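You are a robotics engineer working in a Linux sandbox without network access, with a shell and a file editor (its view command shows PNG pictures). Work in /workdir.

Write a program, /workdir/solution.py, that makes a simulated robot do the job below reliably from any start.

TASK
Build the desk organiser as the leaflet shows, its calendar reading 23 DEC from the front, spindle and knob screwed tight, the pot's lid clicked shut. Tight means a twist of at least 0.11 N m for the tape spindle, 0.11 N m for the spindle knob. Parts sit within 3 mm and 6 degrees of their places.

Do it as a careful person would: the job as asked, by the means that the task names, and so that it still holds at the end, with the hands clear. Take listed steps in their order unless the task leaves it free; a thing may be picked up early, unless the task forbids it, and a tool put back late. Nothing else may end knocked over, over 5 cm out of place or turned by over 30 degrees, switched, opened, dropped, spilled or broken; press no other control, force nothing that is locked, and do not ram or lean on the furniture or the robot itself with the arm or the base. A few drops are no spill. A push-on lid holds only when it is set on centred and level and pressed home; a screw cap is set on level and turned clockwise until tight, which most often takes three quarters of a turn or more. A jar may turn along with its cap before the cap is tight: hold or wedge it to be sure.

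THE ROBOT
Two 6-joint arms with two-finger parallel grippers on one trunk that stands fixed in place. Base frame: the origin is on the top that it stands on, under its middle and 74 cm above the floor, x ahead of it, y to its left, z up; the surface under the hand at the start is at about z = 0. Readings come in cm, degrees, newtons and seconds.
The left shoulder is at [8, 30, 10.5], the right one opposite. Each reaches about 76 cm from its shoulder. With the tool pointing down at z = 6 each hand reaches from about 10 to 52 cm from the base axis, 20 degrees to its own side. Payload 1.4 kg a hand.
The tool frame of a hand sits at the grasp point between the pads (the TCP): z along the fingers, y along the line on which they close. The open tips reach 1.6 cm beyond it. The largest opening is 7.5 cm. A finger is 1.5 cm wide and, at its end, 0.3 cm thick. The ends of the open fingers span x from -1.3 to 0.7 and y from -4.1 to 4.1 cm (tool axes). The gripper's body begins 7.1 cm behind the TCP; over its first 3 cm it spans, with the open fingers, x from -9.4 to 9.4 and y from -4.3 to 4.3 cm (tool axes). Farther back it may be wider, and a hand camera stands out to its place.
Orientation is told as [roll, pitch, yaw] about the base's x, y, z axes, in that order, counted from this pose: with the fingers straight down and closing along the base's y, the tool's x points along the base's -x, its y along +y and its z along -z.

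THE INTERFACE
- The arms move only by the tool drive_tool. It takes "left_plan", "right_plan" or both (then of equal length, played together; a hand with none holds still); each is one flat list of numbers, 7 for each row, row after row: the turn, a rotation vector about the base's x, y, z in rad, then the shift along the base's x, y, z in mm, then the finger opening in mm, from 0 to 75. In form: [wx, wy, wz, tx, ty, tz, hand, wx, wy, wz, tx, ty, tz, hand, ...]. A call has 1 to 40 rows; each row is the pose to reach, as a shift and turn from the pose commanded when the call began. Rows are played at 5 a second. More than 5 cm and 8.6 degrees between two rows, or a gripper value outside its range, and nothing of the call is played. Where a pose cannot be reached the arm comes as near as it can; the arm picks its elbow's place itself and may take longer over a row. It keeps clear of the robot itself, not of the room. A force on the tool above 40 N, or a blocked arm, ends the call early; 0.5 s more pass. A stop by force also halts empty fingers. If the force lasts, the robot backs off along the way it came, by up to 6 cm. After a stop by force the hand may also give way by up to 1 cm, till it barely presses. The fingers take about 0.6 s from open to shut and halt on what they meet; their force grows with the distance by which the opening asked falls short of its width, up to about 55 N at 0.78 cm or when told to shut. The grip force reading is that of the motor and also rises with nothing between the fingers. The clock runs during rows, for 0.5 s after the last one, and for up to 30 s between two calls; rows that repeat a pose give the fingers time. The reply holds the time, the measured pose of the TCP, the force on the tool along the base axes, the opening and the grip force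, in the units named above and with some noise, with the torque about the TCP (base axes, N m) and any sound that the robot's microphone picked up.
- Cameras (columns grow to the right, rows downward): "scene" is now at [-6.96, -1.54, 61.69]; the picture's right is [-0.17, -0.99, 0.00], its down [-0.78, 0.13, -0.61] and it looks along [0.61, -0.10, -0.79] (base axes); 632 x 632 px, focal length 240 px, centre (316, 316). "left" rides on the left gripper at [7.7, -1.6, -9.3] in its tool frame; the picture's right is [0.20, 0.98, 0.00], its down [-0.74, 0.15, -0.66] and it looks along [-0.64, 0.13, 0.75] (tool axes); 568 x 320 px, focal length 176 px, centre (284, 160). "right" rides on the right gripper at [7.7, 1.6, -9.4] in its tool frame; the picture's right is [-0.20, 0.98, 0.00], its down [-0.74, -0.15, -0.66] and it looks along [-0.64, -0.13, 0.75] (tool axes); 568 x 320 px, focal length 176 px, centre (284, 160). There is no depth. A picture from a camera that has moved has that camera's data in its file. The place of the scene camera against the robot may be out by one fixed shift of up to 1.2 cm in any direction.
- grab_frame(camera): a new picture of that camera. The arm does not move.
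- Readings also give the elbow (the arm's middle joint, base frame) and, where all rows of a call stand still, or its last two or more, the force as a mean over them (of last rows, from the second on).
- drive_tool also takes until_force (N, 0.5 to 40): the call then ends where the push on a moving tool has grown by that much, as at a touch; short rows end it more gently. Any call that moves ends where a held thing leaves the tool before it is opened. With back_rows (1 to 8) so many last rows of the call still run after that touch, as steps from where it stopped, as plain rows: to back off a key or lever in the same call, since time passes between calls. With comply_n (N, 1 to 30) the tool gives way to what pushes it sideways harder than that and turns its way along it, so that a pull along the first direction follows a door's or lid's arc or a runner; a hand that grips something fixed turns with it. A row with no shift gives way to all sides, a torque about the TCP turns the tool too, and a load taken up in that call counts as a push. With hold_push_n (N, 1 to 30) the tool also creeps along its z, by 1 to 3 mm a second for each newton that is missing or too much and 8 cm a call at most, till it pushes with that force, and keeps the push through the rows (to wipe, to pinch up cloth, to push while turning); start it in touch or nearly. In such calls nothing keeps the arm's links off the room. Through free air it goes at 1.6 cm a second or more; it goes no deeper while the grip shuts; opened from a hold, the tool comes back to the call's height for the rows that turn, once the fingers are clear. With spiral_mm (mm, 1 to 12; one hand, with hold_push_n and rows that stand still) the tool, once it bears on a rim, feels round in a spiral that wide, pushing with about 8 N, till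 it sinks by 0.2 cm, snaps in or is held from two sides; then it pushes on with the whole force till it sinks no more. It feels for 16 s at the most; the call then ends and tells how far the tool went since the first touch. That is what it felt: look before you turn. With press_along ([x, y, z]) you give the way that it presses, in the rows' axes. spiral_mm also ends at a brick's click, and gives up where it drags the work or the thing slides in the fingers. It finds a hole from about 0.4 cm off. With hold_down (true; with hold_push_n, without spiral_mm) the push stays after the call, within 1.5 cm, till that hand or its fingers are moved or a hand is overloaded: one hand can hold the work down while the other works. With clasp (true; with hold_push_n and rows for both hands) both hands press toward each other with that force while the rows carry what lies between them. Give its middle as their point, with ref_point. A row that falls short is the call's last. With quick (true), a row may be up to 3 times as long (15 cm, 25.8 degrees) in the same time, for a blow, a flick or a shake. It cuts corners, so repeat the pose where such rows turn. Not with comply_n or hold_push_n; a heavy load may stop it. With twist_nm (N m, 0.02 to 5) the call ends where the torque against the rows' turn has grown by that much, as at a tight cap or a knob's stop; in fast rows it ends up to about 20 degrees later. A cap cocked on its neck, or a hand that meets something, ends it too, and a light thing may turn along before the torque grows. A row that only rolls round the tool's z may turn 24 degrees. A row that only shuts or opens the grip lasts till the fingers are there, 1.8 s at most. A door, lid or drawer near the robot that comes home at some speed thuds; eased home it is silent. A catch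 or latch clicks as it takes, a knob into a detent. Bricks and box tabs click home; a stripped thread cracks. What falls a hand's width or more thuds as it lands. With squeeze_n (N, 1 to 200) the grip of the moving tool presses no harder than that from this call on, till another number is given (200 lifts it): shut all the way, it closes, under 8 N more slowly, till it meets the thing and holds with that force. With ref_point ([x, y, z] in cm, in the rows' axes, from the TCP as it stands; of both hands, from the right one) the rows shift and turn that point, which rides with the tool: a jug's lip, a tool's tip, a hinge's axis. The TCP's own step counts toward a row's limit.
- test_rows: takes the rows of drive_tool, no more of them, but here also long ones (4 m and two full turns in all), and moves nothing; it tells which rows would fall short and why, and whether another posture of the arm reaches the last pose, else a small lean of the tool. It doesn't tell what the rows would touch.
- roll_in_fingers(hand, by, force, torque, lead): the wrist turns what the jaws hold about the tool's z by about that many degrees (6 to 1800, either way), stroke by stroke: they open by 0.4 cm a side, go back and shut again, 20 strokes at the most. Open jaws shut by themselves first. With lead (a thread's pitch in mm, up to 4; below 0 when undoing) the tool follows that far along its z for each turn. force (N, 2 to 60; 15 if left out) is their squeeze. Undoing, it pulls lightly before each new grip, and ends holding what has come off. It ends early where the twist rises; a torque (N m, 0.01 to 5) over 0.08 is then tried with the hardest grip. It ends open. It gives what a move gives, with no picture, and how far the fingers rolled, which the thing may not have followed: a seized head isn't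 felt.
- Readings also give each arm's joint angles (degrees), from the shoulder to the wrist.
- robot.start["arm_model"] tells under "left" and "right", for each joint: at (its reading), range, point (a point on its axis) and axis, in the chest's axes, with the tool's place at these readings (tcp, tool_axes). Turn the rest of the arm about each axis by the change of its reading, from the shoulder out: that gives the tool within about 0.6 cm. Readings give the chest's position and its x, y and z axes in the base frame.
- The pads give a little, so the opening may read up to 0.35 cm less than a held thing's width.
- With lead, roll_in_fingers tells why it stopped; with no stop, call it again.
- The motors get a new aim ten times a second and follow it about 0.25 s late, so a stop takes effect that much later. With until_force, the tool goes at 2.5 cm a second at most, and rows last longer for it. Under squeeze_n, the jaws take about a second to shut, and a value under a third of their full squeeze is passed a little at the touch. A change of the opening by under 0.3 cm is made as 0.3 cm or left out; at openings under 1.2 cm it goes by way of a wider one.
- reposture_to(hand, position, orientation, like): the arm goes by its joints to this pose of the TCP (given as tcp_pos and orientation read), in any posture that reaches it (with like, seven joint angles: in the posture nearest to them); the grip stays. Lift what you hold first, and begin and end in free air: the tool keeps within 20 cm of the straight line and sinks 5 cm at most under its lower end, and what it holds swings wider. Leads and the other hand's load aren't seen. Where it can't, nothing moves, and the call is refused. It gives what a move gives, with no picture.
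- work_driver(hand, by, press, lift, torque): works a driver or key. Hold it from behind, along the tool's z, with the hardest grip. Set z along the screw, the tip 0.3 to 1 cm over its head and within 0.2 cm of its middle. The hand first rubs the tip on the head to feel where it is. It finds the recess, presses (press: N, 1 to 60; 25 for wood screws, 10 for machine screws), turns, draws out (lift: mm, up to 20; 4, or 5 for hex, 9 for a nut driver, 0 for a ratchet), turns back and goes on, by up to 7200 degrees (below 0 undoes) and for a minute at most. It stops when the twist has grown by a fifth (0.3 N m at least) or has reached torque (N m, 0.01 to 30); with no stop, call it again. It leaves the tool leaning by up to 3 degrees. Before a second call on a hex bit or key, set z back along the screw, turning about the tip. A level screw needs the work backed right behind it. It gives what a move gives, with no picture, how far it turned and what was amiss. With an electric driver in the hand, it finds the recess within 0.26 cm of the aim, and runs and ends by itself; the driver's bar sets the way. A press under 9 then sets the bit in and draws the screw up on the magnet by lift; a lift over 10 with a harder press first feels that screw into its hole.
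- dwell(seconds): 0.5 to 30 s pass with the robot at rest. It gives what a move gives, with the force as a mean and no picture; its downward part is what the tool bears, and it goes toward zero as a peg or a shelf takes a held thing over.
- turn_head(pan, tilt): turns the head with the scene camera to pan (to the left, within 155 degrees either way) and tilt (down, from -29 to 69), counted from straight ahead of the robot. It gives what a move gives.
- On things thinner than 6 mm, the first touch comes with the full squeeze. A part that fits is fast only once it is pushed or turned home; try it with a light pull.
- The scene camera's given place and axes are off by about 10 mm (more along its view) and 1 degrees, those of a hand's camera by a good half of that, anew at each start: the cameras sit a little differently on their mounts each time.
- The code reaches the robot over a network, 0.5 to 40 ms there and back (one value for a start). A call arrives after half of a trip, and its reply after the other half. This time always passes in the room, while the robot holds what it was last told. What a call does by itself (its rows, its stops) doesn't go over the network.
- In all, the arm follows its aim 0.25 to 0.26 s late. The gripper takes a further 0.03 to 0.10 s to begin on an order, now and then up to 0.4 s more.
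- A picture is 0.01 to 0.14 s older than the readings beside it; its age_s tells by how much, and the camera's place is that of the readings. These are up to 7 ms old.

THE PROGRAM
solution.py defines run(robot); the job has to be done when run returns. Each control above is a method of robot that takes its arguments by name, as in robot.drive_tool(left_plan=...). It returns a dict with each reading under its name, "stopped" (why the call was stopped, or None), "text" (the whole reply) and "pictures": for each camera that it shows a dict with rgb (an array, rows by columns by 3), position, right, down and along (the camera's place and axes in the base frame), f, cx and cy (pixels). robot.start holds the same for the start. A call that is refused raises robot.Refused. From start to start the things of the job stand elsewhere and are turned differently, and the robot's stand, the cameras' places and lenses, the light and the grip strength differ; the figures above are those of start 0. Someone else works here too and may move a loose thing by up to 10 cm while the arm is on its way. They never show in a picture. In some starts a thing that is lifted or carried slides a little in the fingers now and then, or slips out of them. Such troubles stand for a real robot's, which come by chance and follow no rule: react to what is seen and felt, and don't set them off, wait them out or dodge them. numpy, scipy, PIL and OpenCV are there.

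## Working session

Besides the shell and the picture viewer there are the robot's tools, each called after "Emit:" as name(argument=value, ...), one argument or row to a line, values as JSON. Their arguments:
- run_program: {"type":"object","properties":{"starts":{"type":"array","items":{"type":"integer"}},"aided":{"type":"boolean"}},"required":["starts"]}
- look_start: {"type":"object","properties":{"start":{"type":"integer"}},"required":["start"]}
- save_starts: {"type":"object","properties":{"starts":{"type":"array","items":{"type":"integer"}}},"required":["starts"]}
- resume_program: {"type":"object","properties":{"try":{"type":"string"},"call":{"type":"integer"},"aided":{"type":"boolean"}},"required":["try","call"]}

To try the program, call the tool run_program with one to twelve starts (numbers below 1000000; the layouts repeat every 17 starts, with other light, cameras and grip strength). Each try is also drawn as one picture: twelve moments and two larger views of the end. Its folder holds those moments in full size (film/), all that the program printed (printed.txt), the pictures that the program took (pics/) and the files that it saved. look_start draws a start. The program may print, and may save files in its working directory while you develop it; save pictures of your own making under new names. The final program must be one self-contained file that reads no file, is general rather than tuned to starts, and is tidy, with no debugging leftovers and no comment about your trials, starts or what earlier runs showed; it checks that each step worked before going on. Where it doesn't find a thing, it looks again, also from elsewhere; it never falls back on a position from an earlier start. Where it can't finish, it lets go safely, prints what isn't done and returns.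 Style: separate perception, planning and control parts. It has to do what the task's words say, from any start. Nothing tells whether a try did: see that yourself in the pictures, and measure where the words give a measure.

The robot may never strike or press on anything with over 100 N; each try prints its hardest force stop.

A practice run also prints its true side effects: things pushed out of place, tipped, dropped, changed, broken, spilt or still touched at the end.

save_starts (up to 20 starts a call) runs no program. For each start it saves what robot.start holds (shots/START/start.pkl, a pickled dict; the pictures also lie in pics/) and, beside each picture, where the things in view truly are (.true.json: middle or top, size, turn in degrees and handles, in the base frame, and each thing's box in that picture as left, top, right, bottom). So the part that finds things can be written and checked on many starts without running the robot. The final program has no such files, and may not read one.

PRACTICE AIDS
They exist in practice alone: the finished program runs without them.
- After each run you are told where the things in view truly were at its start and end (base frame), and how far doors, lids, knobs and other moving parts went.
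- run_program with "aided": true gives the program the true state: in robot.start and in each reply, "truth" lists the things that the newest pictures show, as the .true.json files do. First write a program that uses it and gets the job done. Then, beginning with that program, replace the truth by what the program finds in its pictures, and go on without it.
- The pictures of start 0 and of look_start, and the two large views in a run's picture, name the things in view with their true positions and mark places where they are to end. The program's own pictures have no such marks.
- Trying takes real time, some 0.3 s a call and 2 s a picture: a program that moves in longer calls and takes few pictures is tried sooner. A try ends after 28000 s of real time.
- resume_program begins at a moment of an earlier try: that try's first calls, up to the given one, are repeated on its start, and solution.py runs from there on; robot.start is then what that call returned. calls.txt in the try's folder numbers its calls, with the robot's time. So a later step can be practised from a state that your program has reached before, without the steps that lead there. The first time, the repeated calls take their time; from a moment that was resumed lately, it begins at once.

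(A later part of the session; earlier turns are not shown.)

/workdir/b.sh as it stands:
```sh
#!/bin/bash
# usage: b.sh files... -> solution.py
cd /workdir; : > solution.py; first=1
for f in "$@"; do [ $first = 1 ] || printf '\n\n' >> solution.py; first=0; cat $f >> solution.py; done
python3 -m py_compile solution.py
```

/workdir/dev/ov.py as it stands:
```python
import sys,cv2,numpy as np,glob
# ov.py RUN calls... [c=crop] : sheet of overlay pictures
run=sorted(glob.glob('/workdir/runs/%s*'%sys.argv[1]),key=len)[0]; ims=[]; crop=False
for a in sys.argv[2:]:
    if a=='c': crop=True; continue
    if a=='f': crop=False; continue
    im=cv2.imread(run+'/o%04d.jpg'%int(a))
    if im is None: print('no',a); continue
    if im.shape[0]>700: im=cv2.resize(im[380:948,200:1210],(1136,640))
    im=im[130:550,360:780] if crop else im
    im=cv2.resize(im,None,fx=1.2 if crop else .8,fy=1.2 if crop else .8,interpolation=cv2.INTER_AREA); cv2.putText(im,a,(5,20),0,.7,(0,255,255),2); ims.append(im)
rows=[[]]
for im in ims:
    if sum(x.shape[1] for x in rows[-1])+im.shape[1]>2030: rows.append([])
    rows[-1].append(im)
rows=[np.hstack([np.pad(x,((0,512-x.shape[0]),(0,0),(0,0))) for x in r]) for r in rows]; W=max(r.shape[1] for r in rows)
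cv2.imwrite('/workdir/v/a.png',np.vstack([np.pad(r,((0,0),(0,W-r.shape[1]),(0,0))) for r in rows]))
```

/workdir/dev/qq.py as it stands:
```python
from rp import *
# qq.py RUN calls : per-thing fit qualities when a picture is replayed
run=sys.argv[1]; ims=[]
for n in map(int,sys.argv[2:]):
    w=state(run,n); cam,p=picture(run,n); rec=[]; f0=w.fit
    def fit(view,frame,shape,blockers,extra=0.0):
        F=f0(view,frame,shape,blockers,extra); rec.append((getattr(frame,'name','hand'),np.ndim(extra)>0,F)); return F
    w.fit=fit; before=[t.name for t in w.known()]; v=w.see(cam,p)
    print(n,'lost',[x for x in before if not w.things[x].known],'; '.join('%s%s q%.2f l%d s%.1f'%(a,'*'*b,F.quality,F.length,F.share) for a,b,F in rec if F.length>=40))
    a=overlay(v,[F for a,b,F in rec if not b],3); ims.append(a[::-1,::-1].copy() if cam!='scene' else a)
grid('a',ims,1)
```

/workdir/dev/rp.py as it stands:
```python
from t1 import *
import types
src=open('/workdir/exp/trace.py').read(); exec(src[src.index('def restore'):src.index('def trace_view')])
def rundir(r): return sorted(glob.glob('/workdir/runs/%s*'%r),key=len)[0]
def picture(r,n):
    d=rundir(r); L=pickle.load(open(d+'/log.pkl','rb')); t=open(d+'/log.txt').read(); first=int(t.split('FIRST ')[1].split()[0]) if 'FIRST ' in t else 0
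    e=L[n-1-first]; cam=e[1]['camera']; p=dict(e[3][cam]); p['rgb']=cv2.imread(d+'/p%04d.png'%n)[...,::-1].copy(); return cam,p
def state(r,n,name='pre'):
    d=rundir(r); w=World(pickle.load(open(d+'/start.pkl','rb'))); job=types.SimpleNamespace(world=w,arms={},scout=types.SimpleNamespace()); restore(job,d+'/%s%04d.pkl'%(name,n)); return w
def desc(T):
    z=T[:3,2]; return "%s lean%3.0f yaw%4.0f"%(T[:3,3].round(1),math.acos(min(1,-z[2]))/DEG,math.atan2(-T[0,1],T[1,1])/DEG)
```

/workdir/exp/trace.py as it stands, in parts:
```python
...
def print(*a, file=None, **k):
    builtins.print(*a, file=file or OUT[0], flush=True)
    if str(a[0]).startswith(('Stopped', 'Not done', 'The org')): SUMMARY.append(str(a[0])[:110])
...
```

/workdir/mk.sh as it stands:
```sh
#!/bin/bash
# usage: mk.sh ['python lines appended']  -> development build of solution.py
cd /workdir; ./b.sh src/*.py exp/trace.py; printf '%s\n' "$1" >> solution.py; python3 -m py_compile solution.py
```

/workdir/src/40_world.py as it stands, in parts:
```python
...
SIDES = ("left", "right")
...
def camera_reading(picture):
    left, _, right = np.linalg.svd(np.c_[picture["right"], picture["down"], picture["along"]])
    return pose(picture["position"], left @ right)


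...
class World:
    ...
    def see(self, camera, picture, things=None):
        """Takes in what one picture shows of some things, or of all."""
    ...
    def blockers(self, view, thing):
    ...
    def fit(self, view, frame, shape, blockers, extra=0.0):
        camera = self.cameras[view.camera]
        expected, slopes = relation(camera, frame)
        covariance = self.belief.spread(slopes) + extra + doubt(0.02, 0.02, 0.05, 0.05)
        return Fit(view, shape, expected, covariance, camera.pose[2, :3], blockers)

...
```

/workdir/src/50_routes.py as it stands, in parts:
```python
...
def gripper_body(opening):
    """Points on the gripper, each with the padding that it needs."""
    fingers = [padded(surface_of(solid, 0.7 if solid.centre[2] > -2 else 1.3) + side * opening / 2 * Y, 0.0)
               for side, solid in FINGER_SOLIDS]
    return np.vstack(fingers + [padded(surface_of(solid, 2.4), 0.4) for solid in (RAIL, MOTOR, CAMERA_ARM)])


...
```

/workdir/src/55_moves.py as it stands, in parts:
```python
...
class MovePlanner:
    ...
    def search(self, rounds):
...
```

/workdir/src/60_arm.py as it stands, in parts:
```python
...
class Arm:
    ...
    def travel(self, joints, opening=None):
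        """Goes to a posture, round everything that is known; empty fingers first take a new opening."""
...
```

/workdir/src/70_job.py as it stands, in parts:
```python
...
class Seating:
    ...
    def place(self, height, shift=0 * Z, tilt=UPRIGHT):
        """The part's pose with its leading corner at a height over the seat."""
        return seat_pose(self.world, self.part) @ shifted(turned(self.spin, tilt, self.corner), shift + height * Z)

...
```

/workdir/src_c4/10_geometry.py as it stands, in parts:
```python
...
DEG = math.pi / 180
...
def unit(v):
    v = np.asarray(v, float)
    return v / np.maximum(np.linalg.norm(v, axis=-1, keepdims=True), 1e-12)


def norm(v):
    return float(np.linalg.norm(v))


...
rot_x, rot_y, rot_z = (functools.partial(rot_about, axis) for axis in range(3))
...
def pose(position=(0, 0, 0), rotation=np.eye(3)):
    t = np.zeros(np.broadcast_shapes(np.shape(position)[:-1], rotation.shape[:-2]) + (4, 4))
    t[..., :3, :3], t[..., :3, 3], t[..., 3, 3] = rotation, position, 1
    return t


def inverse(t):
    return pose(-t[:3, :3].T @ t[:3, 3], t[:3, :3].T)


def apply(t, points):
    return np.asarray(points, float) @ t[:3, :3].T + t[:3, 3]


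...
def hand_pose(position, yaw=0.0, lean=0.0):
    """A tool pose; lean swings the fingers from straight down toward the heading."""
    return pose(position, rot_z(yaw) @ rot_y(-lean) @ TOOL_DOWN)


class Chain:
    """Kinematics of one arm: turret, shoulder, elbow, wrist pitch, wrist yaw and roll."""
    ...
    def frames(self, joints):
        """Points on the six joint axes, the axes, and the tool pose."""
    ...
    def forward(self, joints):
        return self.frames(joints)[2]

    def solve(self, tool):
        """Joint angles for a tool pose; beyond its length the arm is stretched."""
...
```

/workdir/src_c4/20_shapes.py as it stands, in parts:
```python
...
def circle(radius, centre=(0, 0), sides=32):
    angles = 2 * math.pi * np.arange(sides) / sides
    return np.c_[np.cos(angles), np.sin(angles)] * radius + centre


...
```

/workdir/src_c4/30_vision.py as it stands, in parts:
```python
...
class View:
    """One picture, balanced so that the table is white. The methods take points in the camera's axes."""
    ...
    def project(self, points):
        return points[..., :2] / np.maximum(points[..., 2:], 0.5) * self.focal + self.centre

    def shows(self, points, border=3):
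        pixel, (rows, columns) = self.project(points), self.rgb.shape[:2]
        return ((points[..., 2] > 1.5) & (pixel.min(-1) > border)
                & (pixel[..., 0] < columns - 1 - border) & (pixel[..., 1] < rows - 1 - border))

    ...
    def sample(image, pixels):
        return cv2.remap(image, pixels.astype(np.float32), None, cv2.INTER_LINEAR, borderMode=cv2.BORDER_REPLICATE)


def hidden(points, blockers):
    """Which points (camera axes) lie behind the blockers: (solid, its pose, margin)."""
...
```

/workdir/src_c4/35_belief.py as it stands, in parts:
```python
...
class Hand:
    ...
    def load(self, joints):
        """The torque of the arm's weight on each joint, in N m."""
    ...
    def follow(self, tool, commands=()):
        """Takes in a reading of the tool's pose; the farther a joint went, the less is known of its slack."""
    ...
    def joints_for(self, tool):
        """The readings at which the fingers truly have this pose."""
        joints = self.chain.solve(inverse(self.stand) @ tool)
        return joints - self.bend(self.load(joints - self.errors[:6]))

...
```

View /workdir/v/a.png

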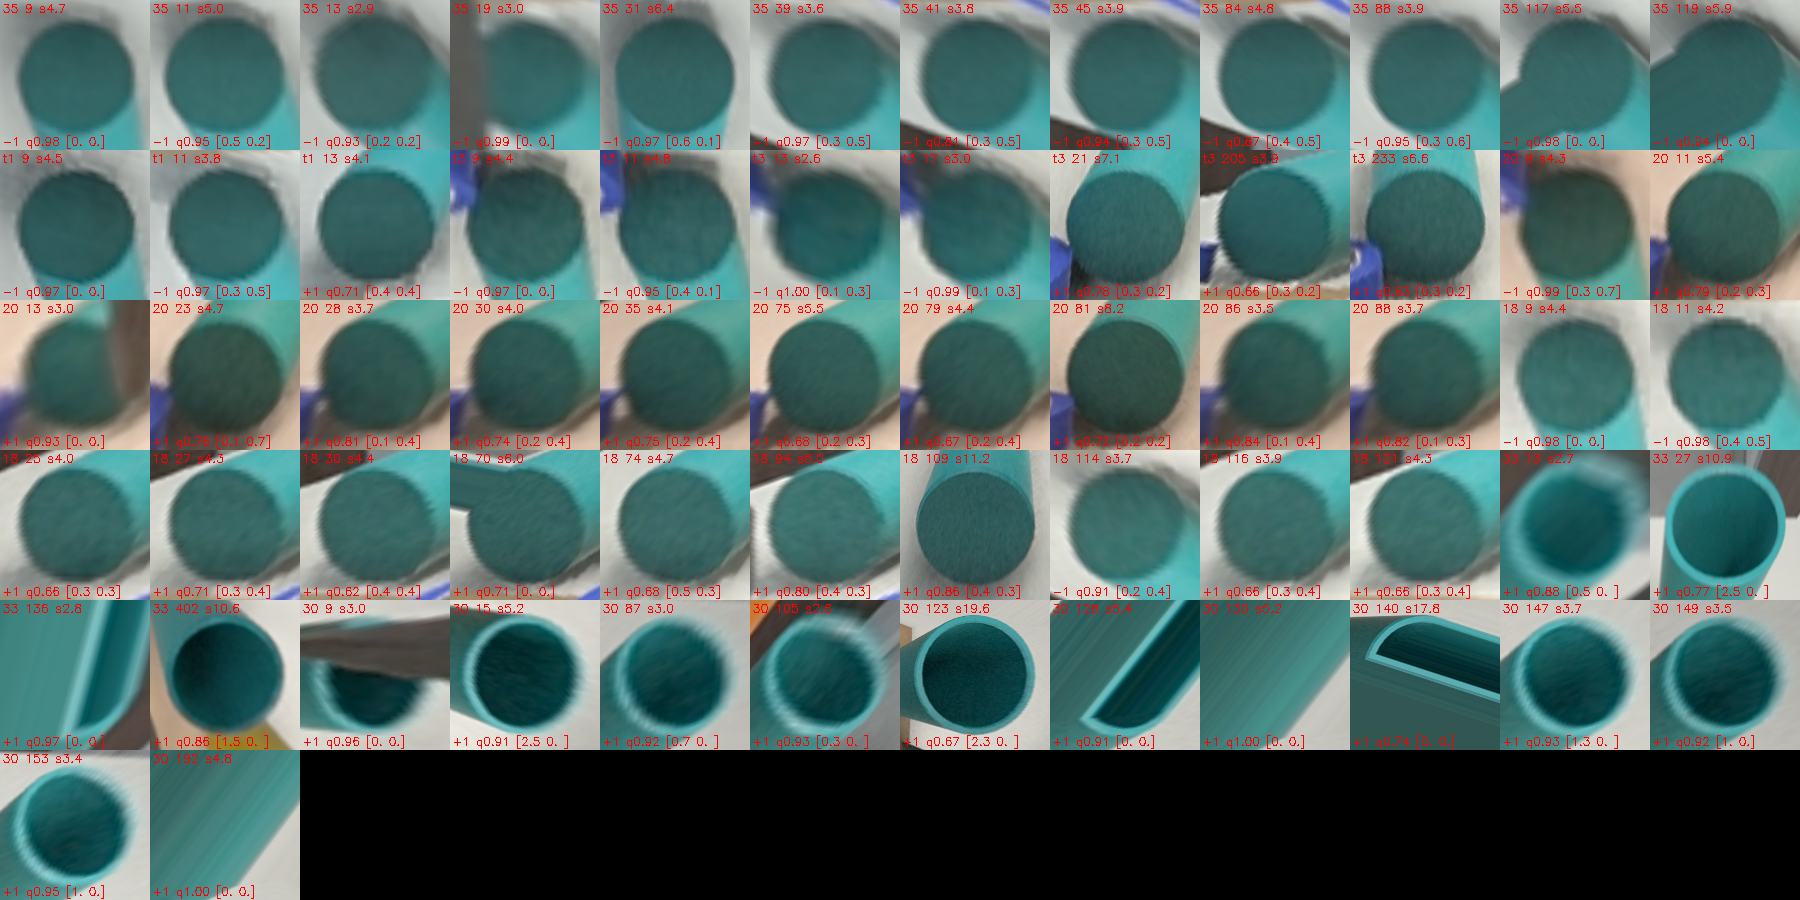

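```bash
cd /workdir/dev; cat > vs2.py <<'E'
from rp import *
out=[]
for run in sys.argv[1:]:
    cnt=collections.Counter()
    for f in sorted(glob.glob(rundir(run)+'/pre*.pkl')):
        n=int(f[-8:-4]); w=None
        if n>135 and not 395<n<440: continue
        w=state(run,n); v=None
        for name in ('pot','teal cup','orange cup','yellow cup'):
            t=w.things[name]
            if not t.known or t.seated or t.holder: continue
            lying=abs(t.pose[2,2])<.5
            if cnt[name]>=(14 if lying else 5): continue
            if v is None:
                cam,p=picture(run,n); v=View(cam,p,w.whites.get(cam))
                if cam in SIDES: w.hands[cam].follow(camera_reading(p)@inverse(w.mounts[cam]))
            P=inverse(w.cameras[cam].pose)@t.pose
            if not v.shows(P[None,:3,3],15).all(): continue
            bl=w.blockers(v,t); F=w.fit(v,t,t.shape,bl)
            if F.quality<.6: continue
            P=F.place; h=t.shape.size/2; s=-np.sign(P[:3,2]@P[:3,3]); c=apply(P,s*h[2]*Z); sharp=-unit(c)@P[:3,2]*s*v.focal/c[2]
            rings=np.array([np.c_[circle(h[0]-d,sides=36),np.full(36,s*h[2])] for d in (0.12,0.25,0.6,0.9,1.5)]); pts=apply(P,rings.reshape(-1,3))
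            if sharp<2 or not v.shows(pts).all() or hidden(pts,bl).mean()>.2: continue
            cnt[name]+=1
            out.append((run,n,name,lying,sharp,v.sample(v.balanced,v.project(pts.reshape(5,36,3)))))
pickle.dump(out,open('vs2.pkl','wb'))
E
OMP_NUM_THREADS=1 python3 vs2.py 016_start35 012_start1 012_start3 014_start20 014_start18 016_start33 016_start30 016_start19 016_start25 016_start28 016_start29 016_start31 016_start32 016_start23 014_start17; python3 - <<'E'
import pickle,numpy as np
O=pickle.load(open('/workdir/dev/vs2.pkl','rb'))
def feat(name,c):
    s=c.min(2) if name=='pot' else c.max(2)-c.min(2)
    return np.median(np.log((s[0]+.02)/(s[3]+.02)))
def feat2(name,c):
    s=c.max(2); return np.percentile(np.log((s[0]+.02)/(s[3]+.02)),20)
for f in (feat,feat2):
  for name,ly in (('teal cup',1),('teal cup',0),('orange cup',0),('yellow cup',0),('pot',0)):
    for lo,hi in ((2,3),(3,4.5),(4.5,7),(7,40)):
        x=np.array([f(o[2],o[5]) for o in O if o[2]==name and o[3]==ly and lo<=o[4]<hi])
        if len(x): print(name,ly,lo,len(x),np.percentile(x,[0,10,50,90,100]).round(2))
  print()
E
```

```text
teal cup 1 2 4 [-0.64 -0.61 -0.48 -0.33 -0.29]
teal cup 1 3 29 [-0.67 -0.57 -0.5  -0.41 -0.33]
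teal cup 1 4.5 11 [-0.48 -0.41 -0.35 -0.22 -0.17]
teal cup 1 7 4 [-0.48 -0.4  -0.2  -0.12 -0.09]
teal cup 0 2 25 [-0.18 -0.03  0.34  0.46  0.62]
teal cup 0 3 5 [0.09 0.14 0.39 0.43 0.44]
teal cup 0 4.5 6 [0.45 0.57 0.72 0.88 0.92]
teal cup 0 7 8 [-0.06  0.33  0.71  0.9   1.13]
orange cup 0 2 14 [-0.14  0.01  0.14  0.23  0.34]
orange cup 0 3 8 [0.03 0.06 0.34 0.4  0.41]
orange cup 0 4.5 6 [0.21 0.27 0.39 0.54 0.55]
orange cup 0 7 8 [0.35 0.37 0.56 0.66 0.73]
yellow cup 0 2 23 [0.07 0.15 0.23 0.36 0.76]
yellow cup 0 3 24 [0.11 0.19 0.48 0.68 0.87]
yellow cup 0 4.5 10 [0.33 0.39 0.47 0.59 0.79]
yellow cup 0 7 5 [0.38 0.43 0.56 0.62 0.66]
pot 0 2 2 [0.85 0.85 0.88 0.9  0.9 ]
pot 0 3 3 [1.1  1.1  1.11 1.22 1.24]
pot 0 4.5 50 [0.86 0.94 1.05 1.2  1.29]
pot 0 7 8 [0.7  0.83 0.97 1.13 1.26]

teal cup 1 2 4 [-0.01  0.02  0.12  0.26  0.31]
teal cup 1 3 29 [-0.1  -0.02  0.07  0.19  0.26]
teal cup 1 4.5 11 [-0.14 -0.14 -0.02  0.06  0.09]
teal cup 1 7 4 [-0.21 -0.2  -0.17 -0.06 -0.02]
teal cup 0 2 25 [0.31 0.55 0.86 1.05 1.33]
teal cup 0 3 5 [0.44 0.55 0.75 1.22 1.31]
teal cup 0 4.5 6 [0.79 0.84 1.24 1.55 1.61]
teal cup 0 7 8 [0.56 0.65 0.76 1.07 1.43]
orange cup 0 2 14 [-0.04  0.1   0.4   0.62  0.79]
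orange cup 0 3 8 [0.1  0.26 0.52 0.65 0.68]
orange cup 0 4.5 6 [0.42 0.43 0.51 0.64 0.7 ]
orange cup 0 7 8 [0.55 0.57 0.64 0.77 0.88]
yellow cup 0 2 23 [0.4  0.45 0.76 1.06 1.27]
yellow cup 0 3 24 [0.7  0.77 1.02 1.16 1.26]
yellow cup 0 4.5 10 [0.52 0.62 0.9  1.08 1.1 ]
yellow cup 0 7 5 [0.66 0.66 0.77 1.05 1.13]
pot 0 2 2 [0.55 0.56 0.6  0.64 0.65]
pot 0 3 3 [0.96 0.96 0.97 1.06 1.08]
pot 0 4.5 50 [0.64 0.8  0.92 1.06 1.09]
pot 0 7 8 [0.6  0.63 0.8  1.   1.03]
```

```bash
cd /workdir; cat > exp/selfhook.py <<'E'
def HOOK(job):
    arm = job.arms['right']; ch = arm.chain; rob = job.scout.robot.robot; out = []
    arm.travel(arm.hand.joints_for(hand_pose((32, -30, 20), 0, 10 * DEG)))
    origin = ch.forward(arm.command)
    for z, lean, roll in itertools.product((3, 7, 12, 18), (0, 20, 45), (0, 12, -12, 25, -25, 40, -40, 60, 90, -90)):
        if lean and roll in (12, -12, -25, -40, -90): continue
        tools = np.array([hand_pose((8 + r, -30, z), 0, lean * DEG) @ pose(rotation=rot_z(roll * DEG)) for r in np.arange(24, 4.4, -0.5) + 0.33 * lean])
        turns = Rotation.from_matrix(tools[:, :3, :3] @ origin[:3, :3].T).as_rotvec()
        plan = np.c_[turns, 10 * (tools[:, :3, 3] - origin[:3, 3]), np.full(len(tools), 40)]
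        try: r = rob.test_rows(right_plan=plan.ravel().tolist()); text = r['text']
        except rob.Refused as e: text = 'REFUSED ' + str(e)
        out.append((z, lean, roll, ch.solve(tools), text))
    pickle.dump(out, open('self.pkl', 'wb'))
E
./mk.sh "$(cat exp/selfhook.py)"
```

```text
(no output)
```

Emit:
run_program(
  starts=[24],
)

```text
start 24: the program ran to its end; ended at 22 s after 88 calls; force stops 0; side effects: none; picture: runs/017_start24/film.png
truly, at the start (base frame, cm): organiser base middle [26.2, -15.9, 1.5], turned -96.0 degrees; letter divider middle [29.3, 32.0, 2.9], turned -90.0 degrees; letter divider middle [18.1, 32.0, 3.7], turned -90.0 degrees; letter divider middle [34.9, 32.0, 4.4], turned -90.0 degrees; letter divider middle [23.7, 32.0, 5.2], turned -90.0 degrees; pencil cup middle [32.4, -48.0, 5.3], turned 90.0 degrees; pencil cup middle [32.5, -40.0, 3.8], turned 90.0 degrees; date cube middle [42.6, 25.0, 1.8], turned 57.0 degrees; date cube middle [26.0, 19.0, 3.4], turned 0.0 degrees; month bar middle [18.5, 19.0, 3.1], turned -90.0 degrees; clip pot middle [24.7, -38.7, 2.4], turned 90.0 degrees; tape roll middle [19.1, -65.7, 0.8], turned -166.0 degrees; tape roll middle [29.1, -65.8, 0.8], turned 123.0 degrees; tape roll middle [16.0, -46.6, 1.6], turned -177.0 degrees; clip pot lid middle [24.6, -44.9, 2.1], turned 90.0 degrees; tape spindle middle [24.6, -51.1, 3.8], turned 90.0 degrees
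truly, at the end (base frame, cm): organiser base middle [26.2, -15.9, 1.5], turned -96.0 degrees; letter divider middle [29.3, 32.0, 2.9], turned -90.0 degrees; letter divider middle [18.1, 32.0, 3.7], turned -90.0 degrees; letter divider middle [34.9, 32.0, 4.4], turned -90.0 degrees; letter divider middle [23.7, 32.0, 5.2], turned -90.0 degrees; pencil cup middle [32.4, -48.0, 5.3], turned 90.0 degrees; pencil cup middle [17.0, -38.3, 4.6], turned -50.0 degrees; pencil cup middle [32.5, -40.0, 3.8], turned 90.0 degrees; date cube middle [42.6, 25.0, 1.8], turned 57.0 degrees; date cube middle [26.0, 19.0, 3.4], turned 0.0 degrees; month bar middle [18.5, 19.0, 3.1], turned -90.0 degrees; clip pot middle [24.7, -38.7, 2.4], turned 90.0 degrees; tape roll middle [19.1, -65.7, 0.8], turned -166.0 degrees; tape roll middle [29.1, -65.8, 0.8], turned 123.0 degrees; clip pot lid middle [24.6, -44.9, 2.1], turned 90.0 degrees; tape spindle middle [24.6, -51.1, 3.8], turned 90.0 degrees
calls 8 t 19 rubs 0;
```

```bash
cd /workdir; python3 - <<'E'
import pickle,numpy as np
O=pickle.load(open('runs/017_start24/self.pkl','rb'))
for o in O[:3]: print(o[:3],o[4][:900]); print()
E
```

```text
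(3, 0, 0) right hand would fall short: row 22, 23, 24, 25, 26, 27, 28, 29, 30, 31, 32, 33, 34, 35, 36, 37, 38, 39, 40 (row 22: the arm would meet the robot's body; short by 0.6 cm and 0.0 degrees; no clear posture reaches the last pose from here)

(3, 0, 12) right hand would fall short: row 26, 27, 28, 29, 30, 31, 32, 33, 34, 35, 36, 37, 38, 39, 40 (row 26: the arm would meet the robot's body; short by 0.3 cm and 0.0 degrees; no clear posture reaches the last pose from here; it does with the tool turned by [-16.0, 25.0, 0.0] degrees about the base axes)

(3, 0, -12) right hand would fall short: row 21, 22, 23, 24, 25, 26, 27, 28, 29, 30, 31, 32, 33, 34, 35, 36, 37, 38, 39, 40 (row 21: the arm would meet the robot's body; short by 0.4 cm and 0.0 degrees; no clear posture reaches the last pose from here)
```

```bash
cd /workdir/dev; cat > sf.py <<'E'
from rp import *
import re
from scipy.optimize import least_squares
O=pickle.load(open('../runs/017_start24/self.pkl','rb')); ch=Chain((8,-30)); B=[]
for z,lean,roll,q,text in O:
    m=re.search(r'\(row (\d+): ([^;]*); short by ([\d.]+) cm',text)
    if not m: print(z,lean,roll,'free',text[:60]); continue
    i=int(m[1])-1; r=24-.5*i+.33*lean
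    print(z,lean,roll,'r',r,m[2][:28],m[3],(q[i]/DEG).round(0)) if 'body' not in m[2] or roll in (0,-12,12,40,-40,90) else 0
    if 'body' in m[2] and i: B.append((z,lean,roll,r,q[i],q[i-1]))
pickle.dump(B,open('sf.pkl','wb'))
E
python3 sf.py
```

```text
3 0 0 r 13.5 the arm would meet the robot 0.6 [  0. -12. 137.  55.  -0.   0.]
3 0 12 r 11.5 the arm would meet the robot 0.3 [ -3. -17. 141.  56.  -0.   9.]
3 0 -12 r 14.0 the arm would meet the robot 0.4 [  3. -11. 137.  54.  -0.  -9.]
3 0 40 r 7.0 the arm would meet the robot 0.5 [-13. -32. 149.  63.  -0.  27.]
3 0 -40 r 11.0 the arm would meet the robot 0.5 [ 10. -20. 143.  57.  -0. -30.]
3 0 90 r 10.5 the arm would meet the robot 0.7 [-19. -30. 148.  62.  -0.  71.]
3 20 0 r 17.6 the arm would meet the robot 0.6 [  0. -24. 145.  39.  -0.   0.]
3 20 40 free every row is in reach
3 20 90 r 12.100000000000001 the arm would meet the robot 0.4 [-28. -49. 158.  53.  -9.  64.]
3 45 0 free every row is in reach
3 45 25 free every row is in reach
3 45 40 free every row is in reach
3 45 60 free every row is in reach
3 45 90 free every row is in reach
7 0 0 r 11.0 the arm would meet the robot 0.7 [  0. -21. 134.  67.  -0.   0.]
7 0 12 r 8.5 the arm would meet the robot 0.6 [ -4. -28. 138.  70.  -0.   8.]
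7 0 -12 r 11.5 the arm would meet the robot 0.7 [  3. -20. 134.  66.  -0.  -9.]
7 0 40 r 7.0 the arm would meet the robot 0.5 [-13. -33. 141.  73.  -0.  27.]
7 0 -40 r 9.0 the arm would meet the robot 0.4 [ 11. -28. 138.  70.  -0. -29.]
7 0 90 r 10.0 the arm would meet the robot 0.5 [-20. -33. 140.  73.  -0.  70.]
7 20 0 r 16.1 the arm would meet the robot 0.6 [  0. -30. 139.  51.  -0.   0.]
7 20 25 free every row is in reach
7 20 40 free every row is in reach
7 20 90 r 12.600000000000001 the arm would meet the robot 0.6 [-26. -48. 148.  61.  -9.  65.]
7 45 0 r 19.35 the arm would meet the robot 0.7 [  0. -48. 154.  29.  -0.   0.]
7 45 25 free every row is in reach
7 45 40 free every row is in reach
7 45 60 free every row is in reach
7 45 90 free every row is in reach
12 0 0 r 6.0 the arm would meet the robot 0.5 [  0. -34. 129.  84.  -0.   0.]
12 0 12 r 4.5 the arm would meet the robot 0.4 [ -5. -37. 131.  87.  -0.   7.]
12 0 -12 r 6.5 the arm would meet the robot 0.3 [  4. -32. 129.  84.  -0.  -8.]
12 0 40 r 7.0 the arm would meet the robot 0.4 [-13. -33. 129.  84.  -0.  27.]
12 0 -40 r 7.0 the arm would meet the robot 0.5 [ 13. -33. 129.  84.  -0. -27.]
12 0 90 r 8.5 the arm would meet the robot 0.5 [-23. -36. 130.  86.  -0.  67.]
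12 20 0 free every row is in reach
12 20 25 free every row is in reach
12 20 40 free every row is in reach
12 20 60 free every row is in reach
12 20 90 free every row is in reach
12 45 0 free every row is in reach
12 45 25 free every row is in reach
12 45 40 free every row is in reach
12 45 60 free every row is in reach
12 45 90 free every row is in reach
18 0 0 r 17.0 joint 4 at its end (1 is at  0.7 [ 0. -7. 99. 88. -0.  0.]
18 0 12 r 17.5 joint 4 at its end (1 is at  0.6 [-2. -6. 98. 88. -0. 10.]
18 0 -12 r 17.0 joint 4 at its end (1 is at  0.7 [  2.  -7.  99.  88.  -0. -10.]
18 0 25 r 18.0 joint 4 at its end (1 is at  0.6 [-4. -6. 97. 88. -0. 21.]
18 0 -25 r 18.0 joint 4 at its end (1 is at  0.6 [  4.  -6.  97.  88.  -0. -21.]
18 0 40 r 18.5 joint 4 at its end (1 is at  0.6 [-7. -6. 97. 88. -0. 33.]
18 0 -40 r 18.5 joint 4 at its end (1 is at  0.6 [  7.  -6.  97.  88.  -0. -33.]
18 0 60 r 19.5 joint 4 at its end (1 is at  0.6 [-9. -6. 97. 88. -0. 51.]
18 0 90 r 21.5 joint 4 at its end (1 is at  0.6 [-11.  -6.  98.  88.  -0.  79.]
18 0 -90 r 21.5 joint 4 at its end (1 is at  0.6 [ 11.  -6.  98.  88.  -0. -79.]
18 20 0 free every row is in reach
18 20 25 free every row is in reach
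18 20 40 free every row is in reach
18 20 60 free every row is in reach
18 20 90 free every row is in reach
18 45 0 free every row is in reach
18 45 25 free every row is in reach
18 45 40 free every row is in reach
18 45 60 free every row is in reach
18 45 90 free every row is in reach
```

```bash
cd /workdir/dev; cat > sf2.py <<'E'
from rp import *
B=pickle.load(open('sf.pkl','rb')); ch=Chain((8,-30)); body=gripper_body(4.0)
def seg(p,a,b):
    t=np.clip((p-a)@(b-a)/((b-a)@(b-a)),0,1); return np.linalg.norm(p-a-t[:,None]*(b-a),axis=1),t
for z,lean,roll,r,q,q0 in B:
    pts,_,tool=ch.frames(q0); c=apply(tool,body[:,:3]); 
    d,t=seg(c,pts[1],pts[2]); d-=body[:,3]; i=d.argmin(); e,u=seg(c,pts[0],pts[0]+10*Z); e-=body[:,3]; k=e.argmin()
    cam=apply(tool,np.array([[8.5,1.6,-10.5]])); dc,tc=seg(cam,pts[1],pts[2])
    print(z,lean,roll,r+.5,'upper %.1f t%.2f'%(d[i],t[i]),body[i,:3].round(1),'turret %.1f'%e[k],body[k,:3].round(1),'cam %.1f'%dc[0])
E
python3 sf2.py
```

```text
3 0 0 14.0 upper 4.1 t0.00 [ 9.6 -0.5 -8.2] turret 6.1 [ 9.6 -0.5 -8.2] cam 6.2
3 0 12 12.0 upper 1.9 t0.00 [ 9.6 -3.2 -8.2] turret 3.9 [ 9.6 -3.2 -8.2] cam 5.8
3 0 -12 14.5 upper 4.2 t0.00 [ 9.6  3.2 -8.2] turret 6.3 [ 9.6  3.2 -8.2] cam 6.3
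3 0 25 8.0 upper 0.4 t0.03 [ 7.4 -3.  -8.5] turret 1.3 [ 9.6 -3.2 -8.2] cam 5.6
3 0 -25 14.0 upper 3.8 t0.00 [ 9.6  3.2 -8.2] turret 5.8 [ 9.6  3.2 -8.2] cam 6.5
3 0 40 7.5 upper 1.9 t0.03 [ 6.  -3.1 -8.7] turret 2.9 [ 7.  -3.2 -8.6] cam 7.6
3 0 -40 11.5 upper 4.1 t0.00 [ 8.6  3.2 -8.4] turret 5.3 [ 9.6  3.2 -8.2] cam 6.5
3 0 60 10.0 upper 5.7 t0.00 [ 0.7 -4.3 -7.1] turret 7.0 [ 7.  -3.2 -8.6] cam 11.7
3 0 90 11.0 upper 6.5 t0.00 [-1.5 -4.3 -7.6] turret 8.3 [ 0.7 -4.3 -7.1] cam 15.9
3 0 -90 11.0 upper 6.5 t0.00 [-1.5  4.3 -7.6] turret 8.3 [ 0.7  4.3 -7.1] cam 13.5
3 20 0 18.1 upper 4.5 t0.00 [ 10.   -0.5 -11.3] turret 6.4 [ 10.   -0.5 -11.3] cam 6.7
3 20 25 14.100000000000001 upper 1.2 t0.03 [ 10.2  -3.2 -12.5] turret 2.2 [ 10.2  -3.2 -12.5] cam 6.6
3 20 60 11.600000000000001 upper 4.4 t0.00 [ 0.7 -4.3 -9.3] turret 5.7 [  5.8  -3.  -10.3] cam 10.5
3 20 90 12.600000000000001 upper 5.2 t0.00 [-1.5 -4.3 -9.3] turret 7.0 [ 0.7 -4.3 -9.3] cam 14.5
7 0 0 11.5 upper 3.0 t0.14 [ 9.6 -0.5 -8.2] turret 6.1 [ 9.6 -0.5 -8.2] cam 5.4
7 0 12 9.0 upper 1.1 t0.20 [ 9.7 -2.3 -8.8] turret 5.0 [ 9.6 -3.2 -8.2] cam 5.2
7 0 -12 12.0 upper 3.1 t0.14 [ 9.6  3.2 -8.2] turret 6.2 [ 9.6  3.2 -8.2] cam 5.4
7 0 25 6.0 upper 0.2 t0.22 [ 8.6 -3.2 -8.4] turret 5.1 [ 8.2 -3.1 -8.4] cam 5.7
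7 0 -25 11.5 upper 2.9 t0.15 [ 9.6  3.2 -8.2] turret 5.9 [ 9.6  3.2 -8.2] cam 5.8
7 0 40 7.5 upper 2.9 t0.19 [ 8.6 -3.2 -8.4] turret 5.8 [ 8.2 -3.1 -8.4] cam 8.5
7 0 -40 9.5 upper 3.9 t0.16 [ 8.6  3.2 -8.4] turret 6.3 [ 9.6  3.2 -8.2] cam 6.4
7 0 60 9.5 upper 5.7 t0.00 [ 0.7 -4.3 -4.9] turret 7.8 [ 0.7 -4.3 -4.9] cam 12.4
7 0 90 10.5 upper 6.4 t0.00 [-0.5 -4.3 -4.9] turret 8.4 [ 0.1 -4.3 -4.8] cam 16.7
7 0 -90 10.5 upper 6.4 t0.00 [-0.5  4.3 -4.9] turret 8.4 [ 0.1  4.3 -4.8] cam 14.3
7 20 0 16.6 upper 4.3 t0.06 [ 10.   -0.5 -11.3] turret 6.4 [ 10.   -0.5 -11.3] cam 6.3
7 20 60 12.100000000000001 upper 5.9 t0.00 [ 0.7 -4.3 -7.1] turret 7.1 [ 7.  -3.2 -8.6] cam 11.8
7 20 90 13.100000000000001 upper 6.6 t0.00 [-1.5 -4.3 -7.6] turret 8.5 [ 0.7 -4.3 -8.2] cam 16.1
7 45 0 19.85 upper 4.2 t0.00 [  9.2  -0.7 -12.6] turret 6.0 [  9.2  -0.7 -12.6] cam 6.9
12 0 0 6.5 upper 2.2 t0.37 [ 9.6 -0.5 -8.2] turret 8.1 [0.7 2.  1.6] cam 5.0
12 0 12 5.0 upper 1.7 t0.43 [ 9.7 -2.3 -8.8] turret 6.2 [ 0.7 -2.   1.6] cam 5.5
12 0 -12 7.0 upper 2.4 t0.37 [ 9.6  3.2 -8.2] turret 8.1 [0.7 2.  1.6] cam 4.8
12 0 25 6.0 upper 1.7 t0.39 [ 9.6 -3.2 -8.2] turret 6.7 [ 0.7 -2.3  1.6] cam 7.3
12 0 -25 6.5 upper 2.0 t0.38 [ 9.6  3.2 -8.2] turret 7.1 [0.7 2.3 1.6] cam 5.2
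12 0 40 7.5 upper 4.2 t0.37 [ 9.6 -3.2 -8.2] turret 7.6 [ 0.7 -2.3  1.6] cam 10.0
12 0 -40 7.5 upper 4.2 t0.37 [ 9.6  3.2 -8.2] turret 7.6 [0.7 2.3 1.6] cam 7.1
12 0 60 8.5 upper 6.3 t0.00 [ 0.7 -2.3  1.6] turret 8.2 [ 0.7 -2.3  1.6] cam 13.3
12 0 90 9.0 upper 6.7 t0.00 [-1.  -2.5  0.3] turret 8.7 [ 0.4 -2.5  0.6] cam 17.5
12 0 -90 9.0 upper 6.7 t0.00 [-1.   2.5  0.3] turret 8.7 [0.4 2.5 0.6] cam 15.0
```

```bash
cd /workdir; for s in 28 33 29 31; do echo == $s; grep -B1 -E '^  held (True False|False)' runs/016_start$s/log.txt | grep -oE 'look [0-9]+|held \w+ \w+' | paste -sd' '; done; cd dev; cat > bq.py <<'E'
from rp import *
# bq.py RUN... : fit qualities of all things in all pictures
out=[]
for run in sys.argv[1:]:
    for f in sorted(glob.glob(rundir(run)+'/pre*.pkl')):
        n=int(f[-8:-4]); w=state(run,n); cam,p=picture(run,n); f0=w.fit
        def fit(view,frame,shape,blockers,extra=0.0):
            F=f0(view,frame,shape,blockers,extra)
            if F.length>=40 and hasattr(frame,'name'): out.append((run,n,cam,frame.name,np.ndim(extra)>0,bool(frame.holder),frame.seated,frame.sure,F.quality,F.length,F.share,norm(F.place[:3,3])))
            return F
        w.fit=fit; w.see(cam,p)
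pickle.dump(out,open('bq_%s.pkl'%sys.argv[1],'wb'))
E
(OMP_NUM_THREADS=1 python3 bq.py 016_start28 016_start33 016_start29 016_start31 016_start27 & OMP_NUM_THREADS=1 python3 bq.py 016_start19 016_start25 016_start30 016_start32 016_start35; wait); ls bq_*
```

```text
== 28
look 290 held True False look 306 held True False look 442 held True False look 454 held True False look 463 held True False
== 33
look 138 held False True look 220 held False True look 244 held False True look 290 held False True look 292 held False False look 373 held False True look 409 held True False look 411 held True False look 437 held True False look 457 held False True
== 29
look 156 held False True look 401 held False True look 403 held False True look 437 held False True look 445 held True False look 459 held False True look 491 held False True
== 31
look 266 held True False look 340 held False True look 343 held False True look 429 held False True
bq_016_start19.pkl
bq_016_start28.pkl
```

```bash
cd /workdir/dev; python3 - <<'E'
import pickle,numpy as np,collections
O=pickle.load(open('bq_016_start19.pkl','rb'))+pickle.load(open('bq_016_start28.pkl','rb'))
np.set_printoptions(precision=2,suppress=True,linewidth=200)
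def P(x): return len(x),np.percentile(x,[0,1,5,25,50]) if len(x) else ''
for cam in ('scene','hand'):
  for lo,hi in ((40,120),(120,300),(300,9999)):
    print('base',cam,lo,*P([o[8] for o in O if o[3]=='base' and not o[4] and o[0][-2:]!='27' and (o[2]=='scene')==(cam=='scene') and lo<=o[9]<hi]))
print('27',[(o[1],round(o[8],2),int(o[9]),round(o[10],2)) for o in O if o[3]=='base' and o[0][-2:]=='27' and not o[4]])
print('low',[(o[0][-2:],o[1],round(o[8],2),int(o[9]),round(o[10],2)) for o in O if o[3]=='base' and o[0][-2:]!='27' and not o[4] and o[8]<.73 and o[9]>120])
for name in sorted({o[3] for o in O}):
    print(name.ljust(15),'free',*P([o[8] for o in O if o[3]==name and not o[4] and o[0][-2:]!='27' and not o[5] and not o[6] and o[10]>.5]),'held',*P([o[8] for o in O if o[3]==name and not o[4] and o[0][-2:]!='27' and o[5]]),'seated',*P([o[8] for o in O if o[3]==name and not o[4] and o[0][-2:]!='27' and o[6] and o[10]>.5]))
E
OMP_NUM_THREADS=1 python3 qq.py 016_start28 290 442 | cut -c1-300;  cd ..; python3 dev/ov.py 016_start28 f 290 442 454 463
```

```text
base scene 40 0 
base scene 120 0 
base scene 300 148 [0.91 0.92 0.94 0.97 0.98]
base hand 40 23 [0.31 0.37 0.61 0.81 0.89]
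base hand 120 119 [0.5  0.64 0.71 0.87 0.94]
base hand 300 885 [0.59 0.73 0.86 0.94 0.98]
27 [(9, 0.69, 258, np.float64(0.12)), (13, 0.58, 128, np.float64(0.06)), (17, 0.93, 150, np.float64(0.09)), (22, 0.75, 686, np.float64(0.99)), (24, 0.81, 520, np.float64(1.0)), (26, 0.59, 702, np.float64(0.69)), (33, 0.31, 474, np.float64(0.22)), (35, 0.37, 340, np.float64(0.16)), (37, 0.62, 1126, np.float64(1.0)), (39, 0.4, 1261, np.float64(0.76)), (54, 0.29, 974, np.float64(0.4)), (55, 0.28, 975, np.float64(0.4)), (63, 0.24, 939, np.float64(0.38)), (64, 0.22, 939, np.float64(0.38)), (72, 0.23, 927, np.float64(0.38)), (73, 0.24, 932, np.float64(0.38)), (75, 0.22, 895, np.float64(0.35)), (80, 0.28, 907, np.float64(0.35)), (83, 0.29, 1310, np.float64(0.51))]
low [('32', 332, 0.64, 269, np.float64(0.33)), ('35', 11, 0.7, 337, np.float64(0.24)), ('35', 17, 0.7, 291, np.float64(0.14)), ('28', 290, 0.66, 421, np.float64(0.25)), ('28', 306, 0.64, 416, np.float64(0.23)), ('28', 442, 0.72, 373, np.float64(0.18)), ('28', 454, 0.69, 217, np.float64(0.1)), ('28', 463, 0.68, 145, np.float64(0.06)), ('28', 465, 0.71, 242, np.float64(0.12)), ('33', 292, 0.68, 387, np.float64(0.24)), ('33', 334, 0.68, 129, np.float64(0.15)), ('33', 346, 0.72, 321, np.float64(0.13)), ('33', 409, 0.66, 360, np.float64(0.21)), ('33', 411, 0.69, 362, np.float64(0.2)), ('33', 417, 0.73, 382, np.float64(0.2)), ('33', 437, 0.5, 130, np.float64(0.06)), ('29', 445, 0.59, 377, np.float64(0.18)), ('31', 628, 0.72, 250, np.float64(0.12))]
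base            free 616 [0.83 0.87 0.93 0.97 0.99] held 0  seated 0 
blue roll       free 172 [0.7  0.74 0.84 0.94 0.98] held 27 [0.83 0.84 0.85 0.88 0.91] seated 428 [0.25 0.72 0.77 0.87 0.92]
green roll      free 172 [0.71 0.81 0.87 0.93 0.97] held 36 [0.83 0.83 0.85 0.87 0.91] seated 24 [0.71 0.72 0.78 0.9  0.93]
knob            free 171 [0.45 0.5  0.6  0.85 0.95] held 29 [0.68 0.69 0.76 0.91 0.94] seated 444 [0.29 0.49 0.64 0.71 0.81]
leaflet         free 185 [0.53 0.59 0.63 0.74 0.78] held 0  seated 0 
lid             free 443 [0.58 0.67 0.75 0.85 0.88] held 27 [0.73 0.74 0.77 0.82 0.86] seated 112 [0.49 0.52 0.6  0.77 0.84]
month bar       free 237 [0.55 0.71 0.8  0.91 0.94] held 30 [0.73 0.74 0.79 0.91 0.97] seated 87 [0.68 0.84 0.89 0.95 0.96]
orange cube     free 215 [0.36 0.47 0.79 0.88 0.92] held 38 [0.93 0.93 0.93 0.96 0.98] seated 131 [0.64 0.77 0.83 0.91 0.94]
orange cup      free 315 [0.29 0.58 0.79 0.91 0.95] held 24 [0.72 0.72 0.72 0.79 0.92] seated 53 [0.65 0.7  0.77 0.88 0.94]
orange divider  free 116 [0.68 0.69 0.73 0.8  0.9 ] held 62 [0.67 0.68 0.78 0.87 0.92] seated 145 [0.6  0.66 0.74 0.9  0.95]
pink roll       free 81 [0.02 0.42 0.71 0.85 0.93] held 27 [0.72 0.73 0.76 0.86 0.89] seated 46 [0.69 0.7  0.75 0.85 0.89]
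pot             free 459 [0.1  0.47 0.67 0.92 0.96] held 27 [0.68 0.68 0.69 0.77 0.85] seated 9 [0.82 0.82 0.82 0.9  0.92]
rack            free 148 [0.64 0.83 0.91 0.94 0.97] held 0  seated 0 
spindle         free 69 [0.59 0.61 0.73 0.81 0.85] held 27 [0.77 0.78 0.79 0.84 0.88] seated 190 [0.64 0.73 0.77 0.84 0.9 ]
teal cube       free 242 [0.11 0.42 0.74 0.85 0.91] held 29 [0.7  0.7  0.74 0.87 0.92] seated 162 [0.65 0.69 0.77 0.88 0.94]
teal cup        free 449 [0.06 0.39 0.68 0.87 0.95] held 24 [0.66 0.68 0.74 0.79 0.9 ] seated 57 [0.46 0.66 0.83 0.88 0.93]
teal divider    free 83 [0.54 0.62 0.79 0.91 0.93] held 62 [0.7  0.7  0.73 0.82 0.87] seated 158 [0.52 0.6  0.74 0.91 0.97]
tray            free 360 [0.59 0.77 0.86 0.95 0.98] held 0  seated 0 
white divider   free 103 [0.86 0.87 0.92 0.97 0.98] held 50 [0.85 0.85 0.87 0.97 0.99] seated 73 [0.76 0.82 0.86 0.93 0.96]
yellow cup      free 446 [0.24 0.56 0.77 0.87 0.91] held 24 [0.62 0.63 0.67 0.8  0.9 ] seated 16 [0.79 0.79 0.79 0.88 0.94]
yellow divider  free 80 [0.71 0.79 0.86 0.95 0.98] held 53 [0.67 0.69 0.76 0.92 0.95] seated 119 [0.71 0.77 0.84 0.93 0.96]
290 lost [] base q0.66 l421 s0.2; leaflet q0.94 l154 s0.2; tray q1.00 l85 s0.2; orange divider q0.88 l220 s0.5; yellow divider q0.77 l167 s0.4; white divider q0.91 l74 s0.3; teal cube q0.96 l201 s0.7; teal divider q0.98 l132 s0.3; blue roll q0.94 l58 s0.3; knob q0.75 l44 s0.5; pot q0.85 l55 s0.4; te
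442 lost [] base q0.72 l373 s0.2; leaflet q0.97 l108 s0.1; tray q0.87 l87 s0.1; white divider q0.91 l60 s0.2; teal cube q0.80 l107 s0.4; orange cube q0.95 l148 s0.7; month bar q1.00 l119 s0.4; pot q0.87 l68 s0.2; lid q0.86 l186 s0.8; teal cup q0.83 l252 s0.7; orange cup q0.97 l363 s0.7
```

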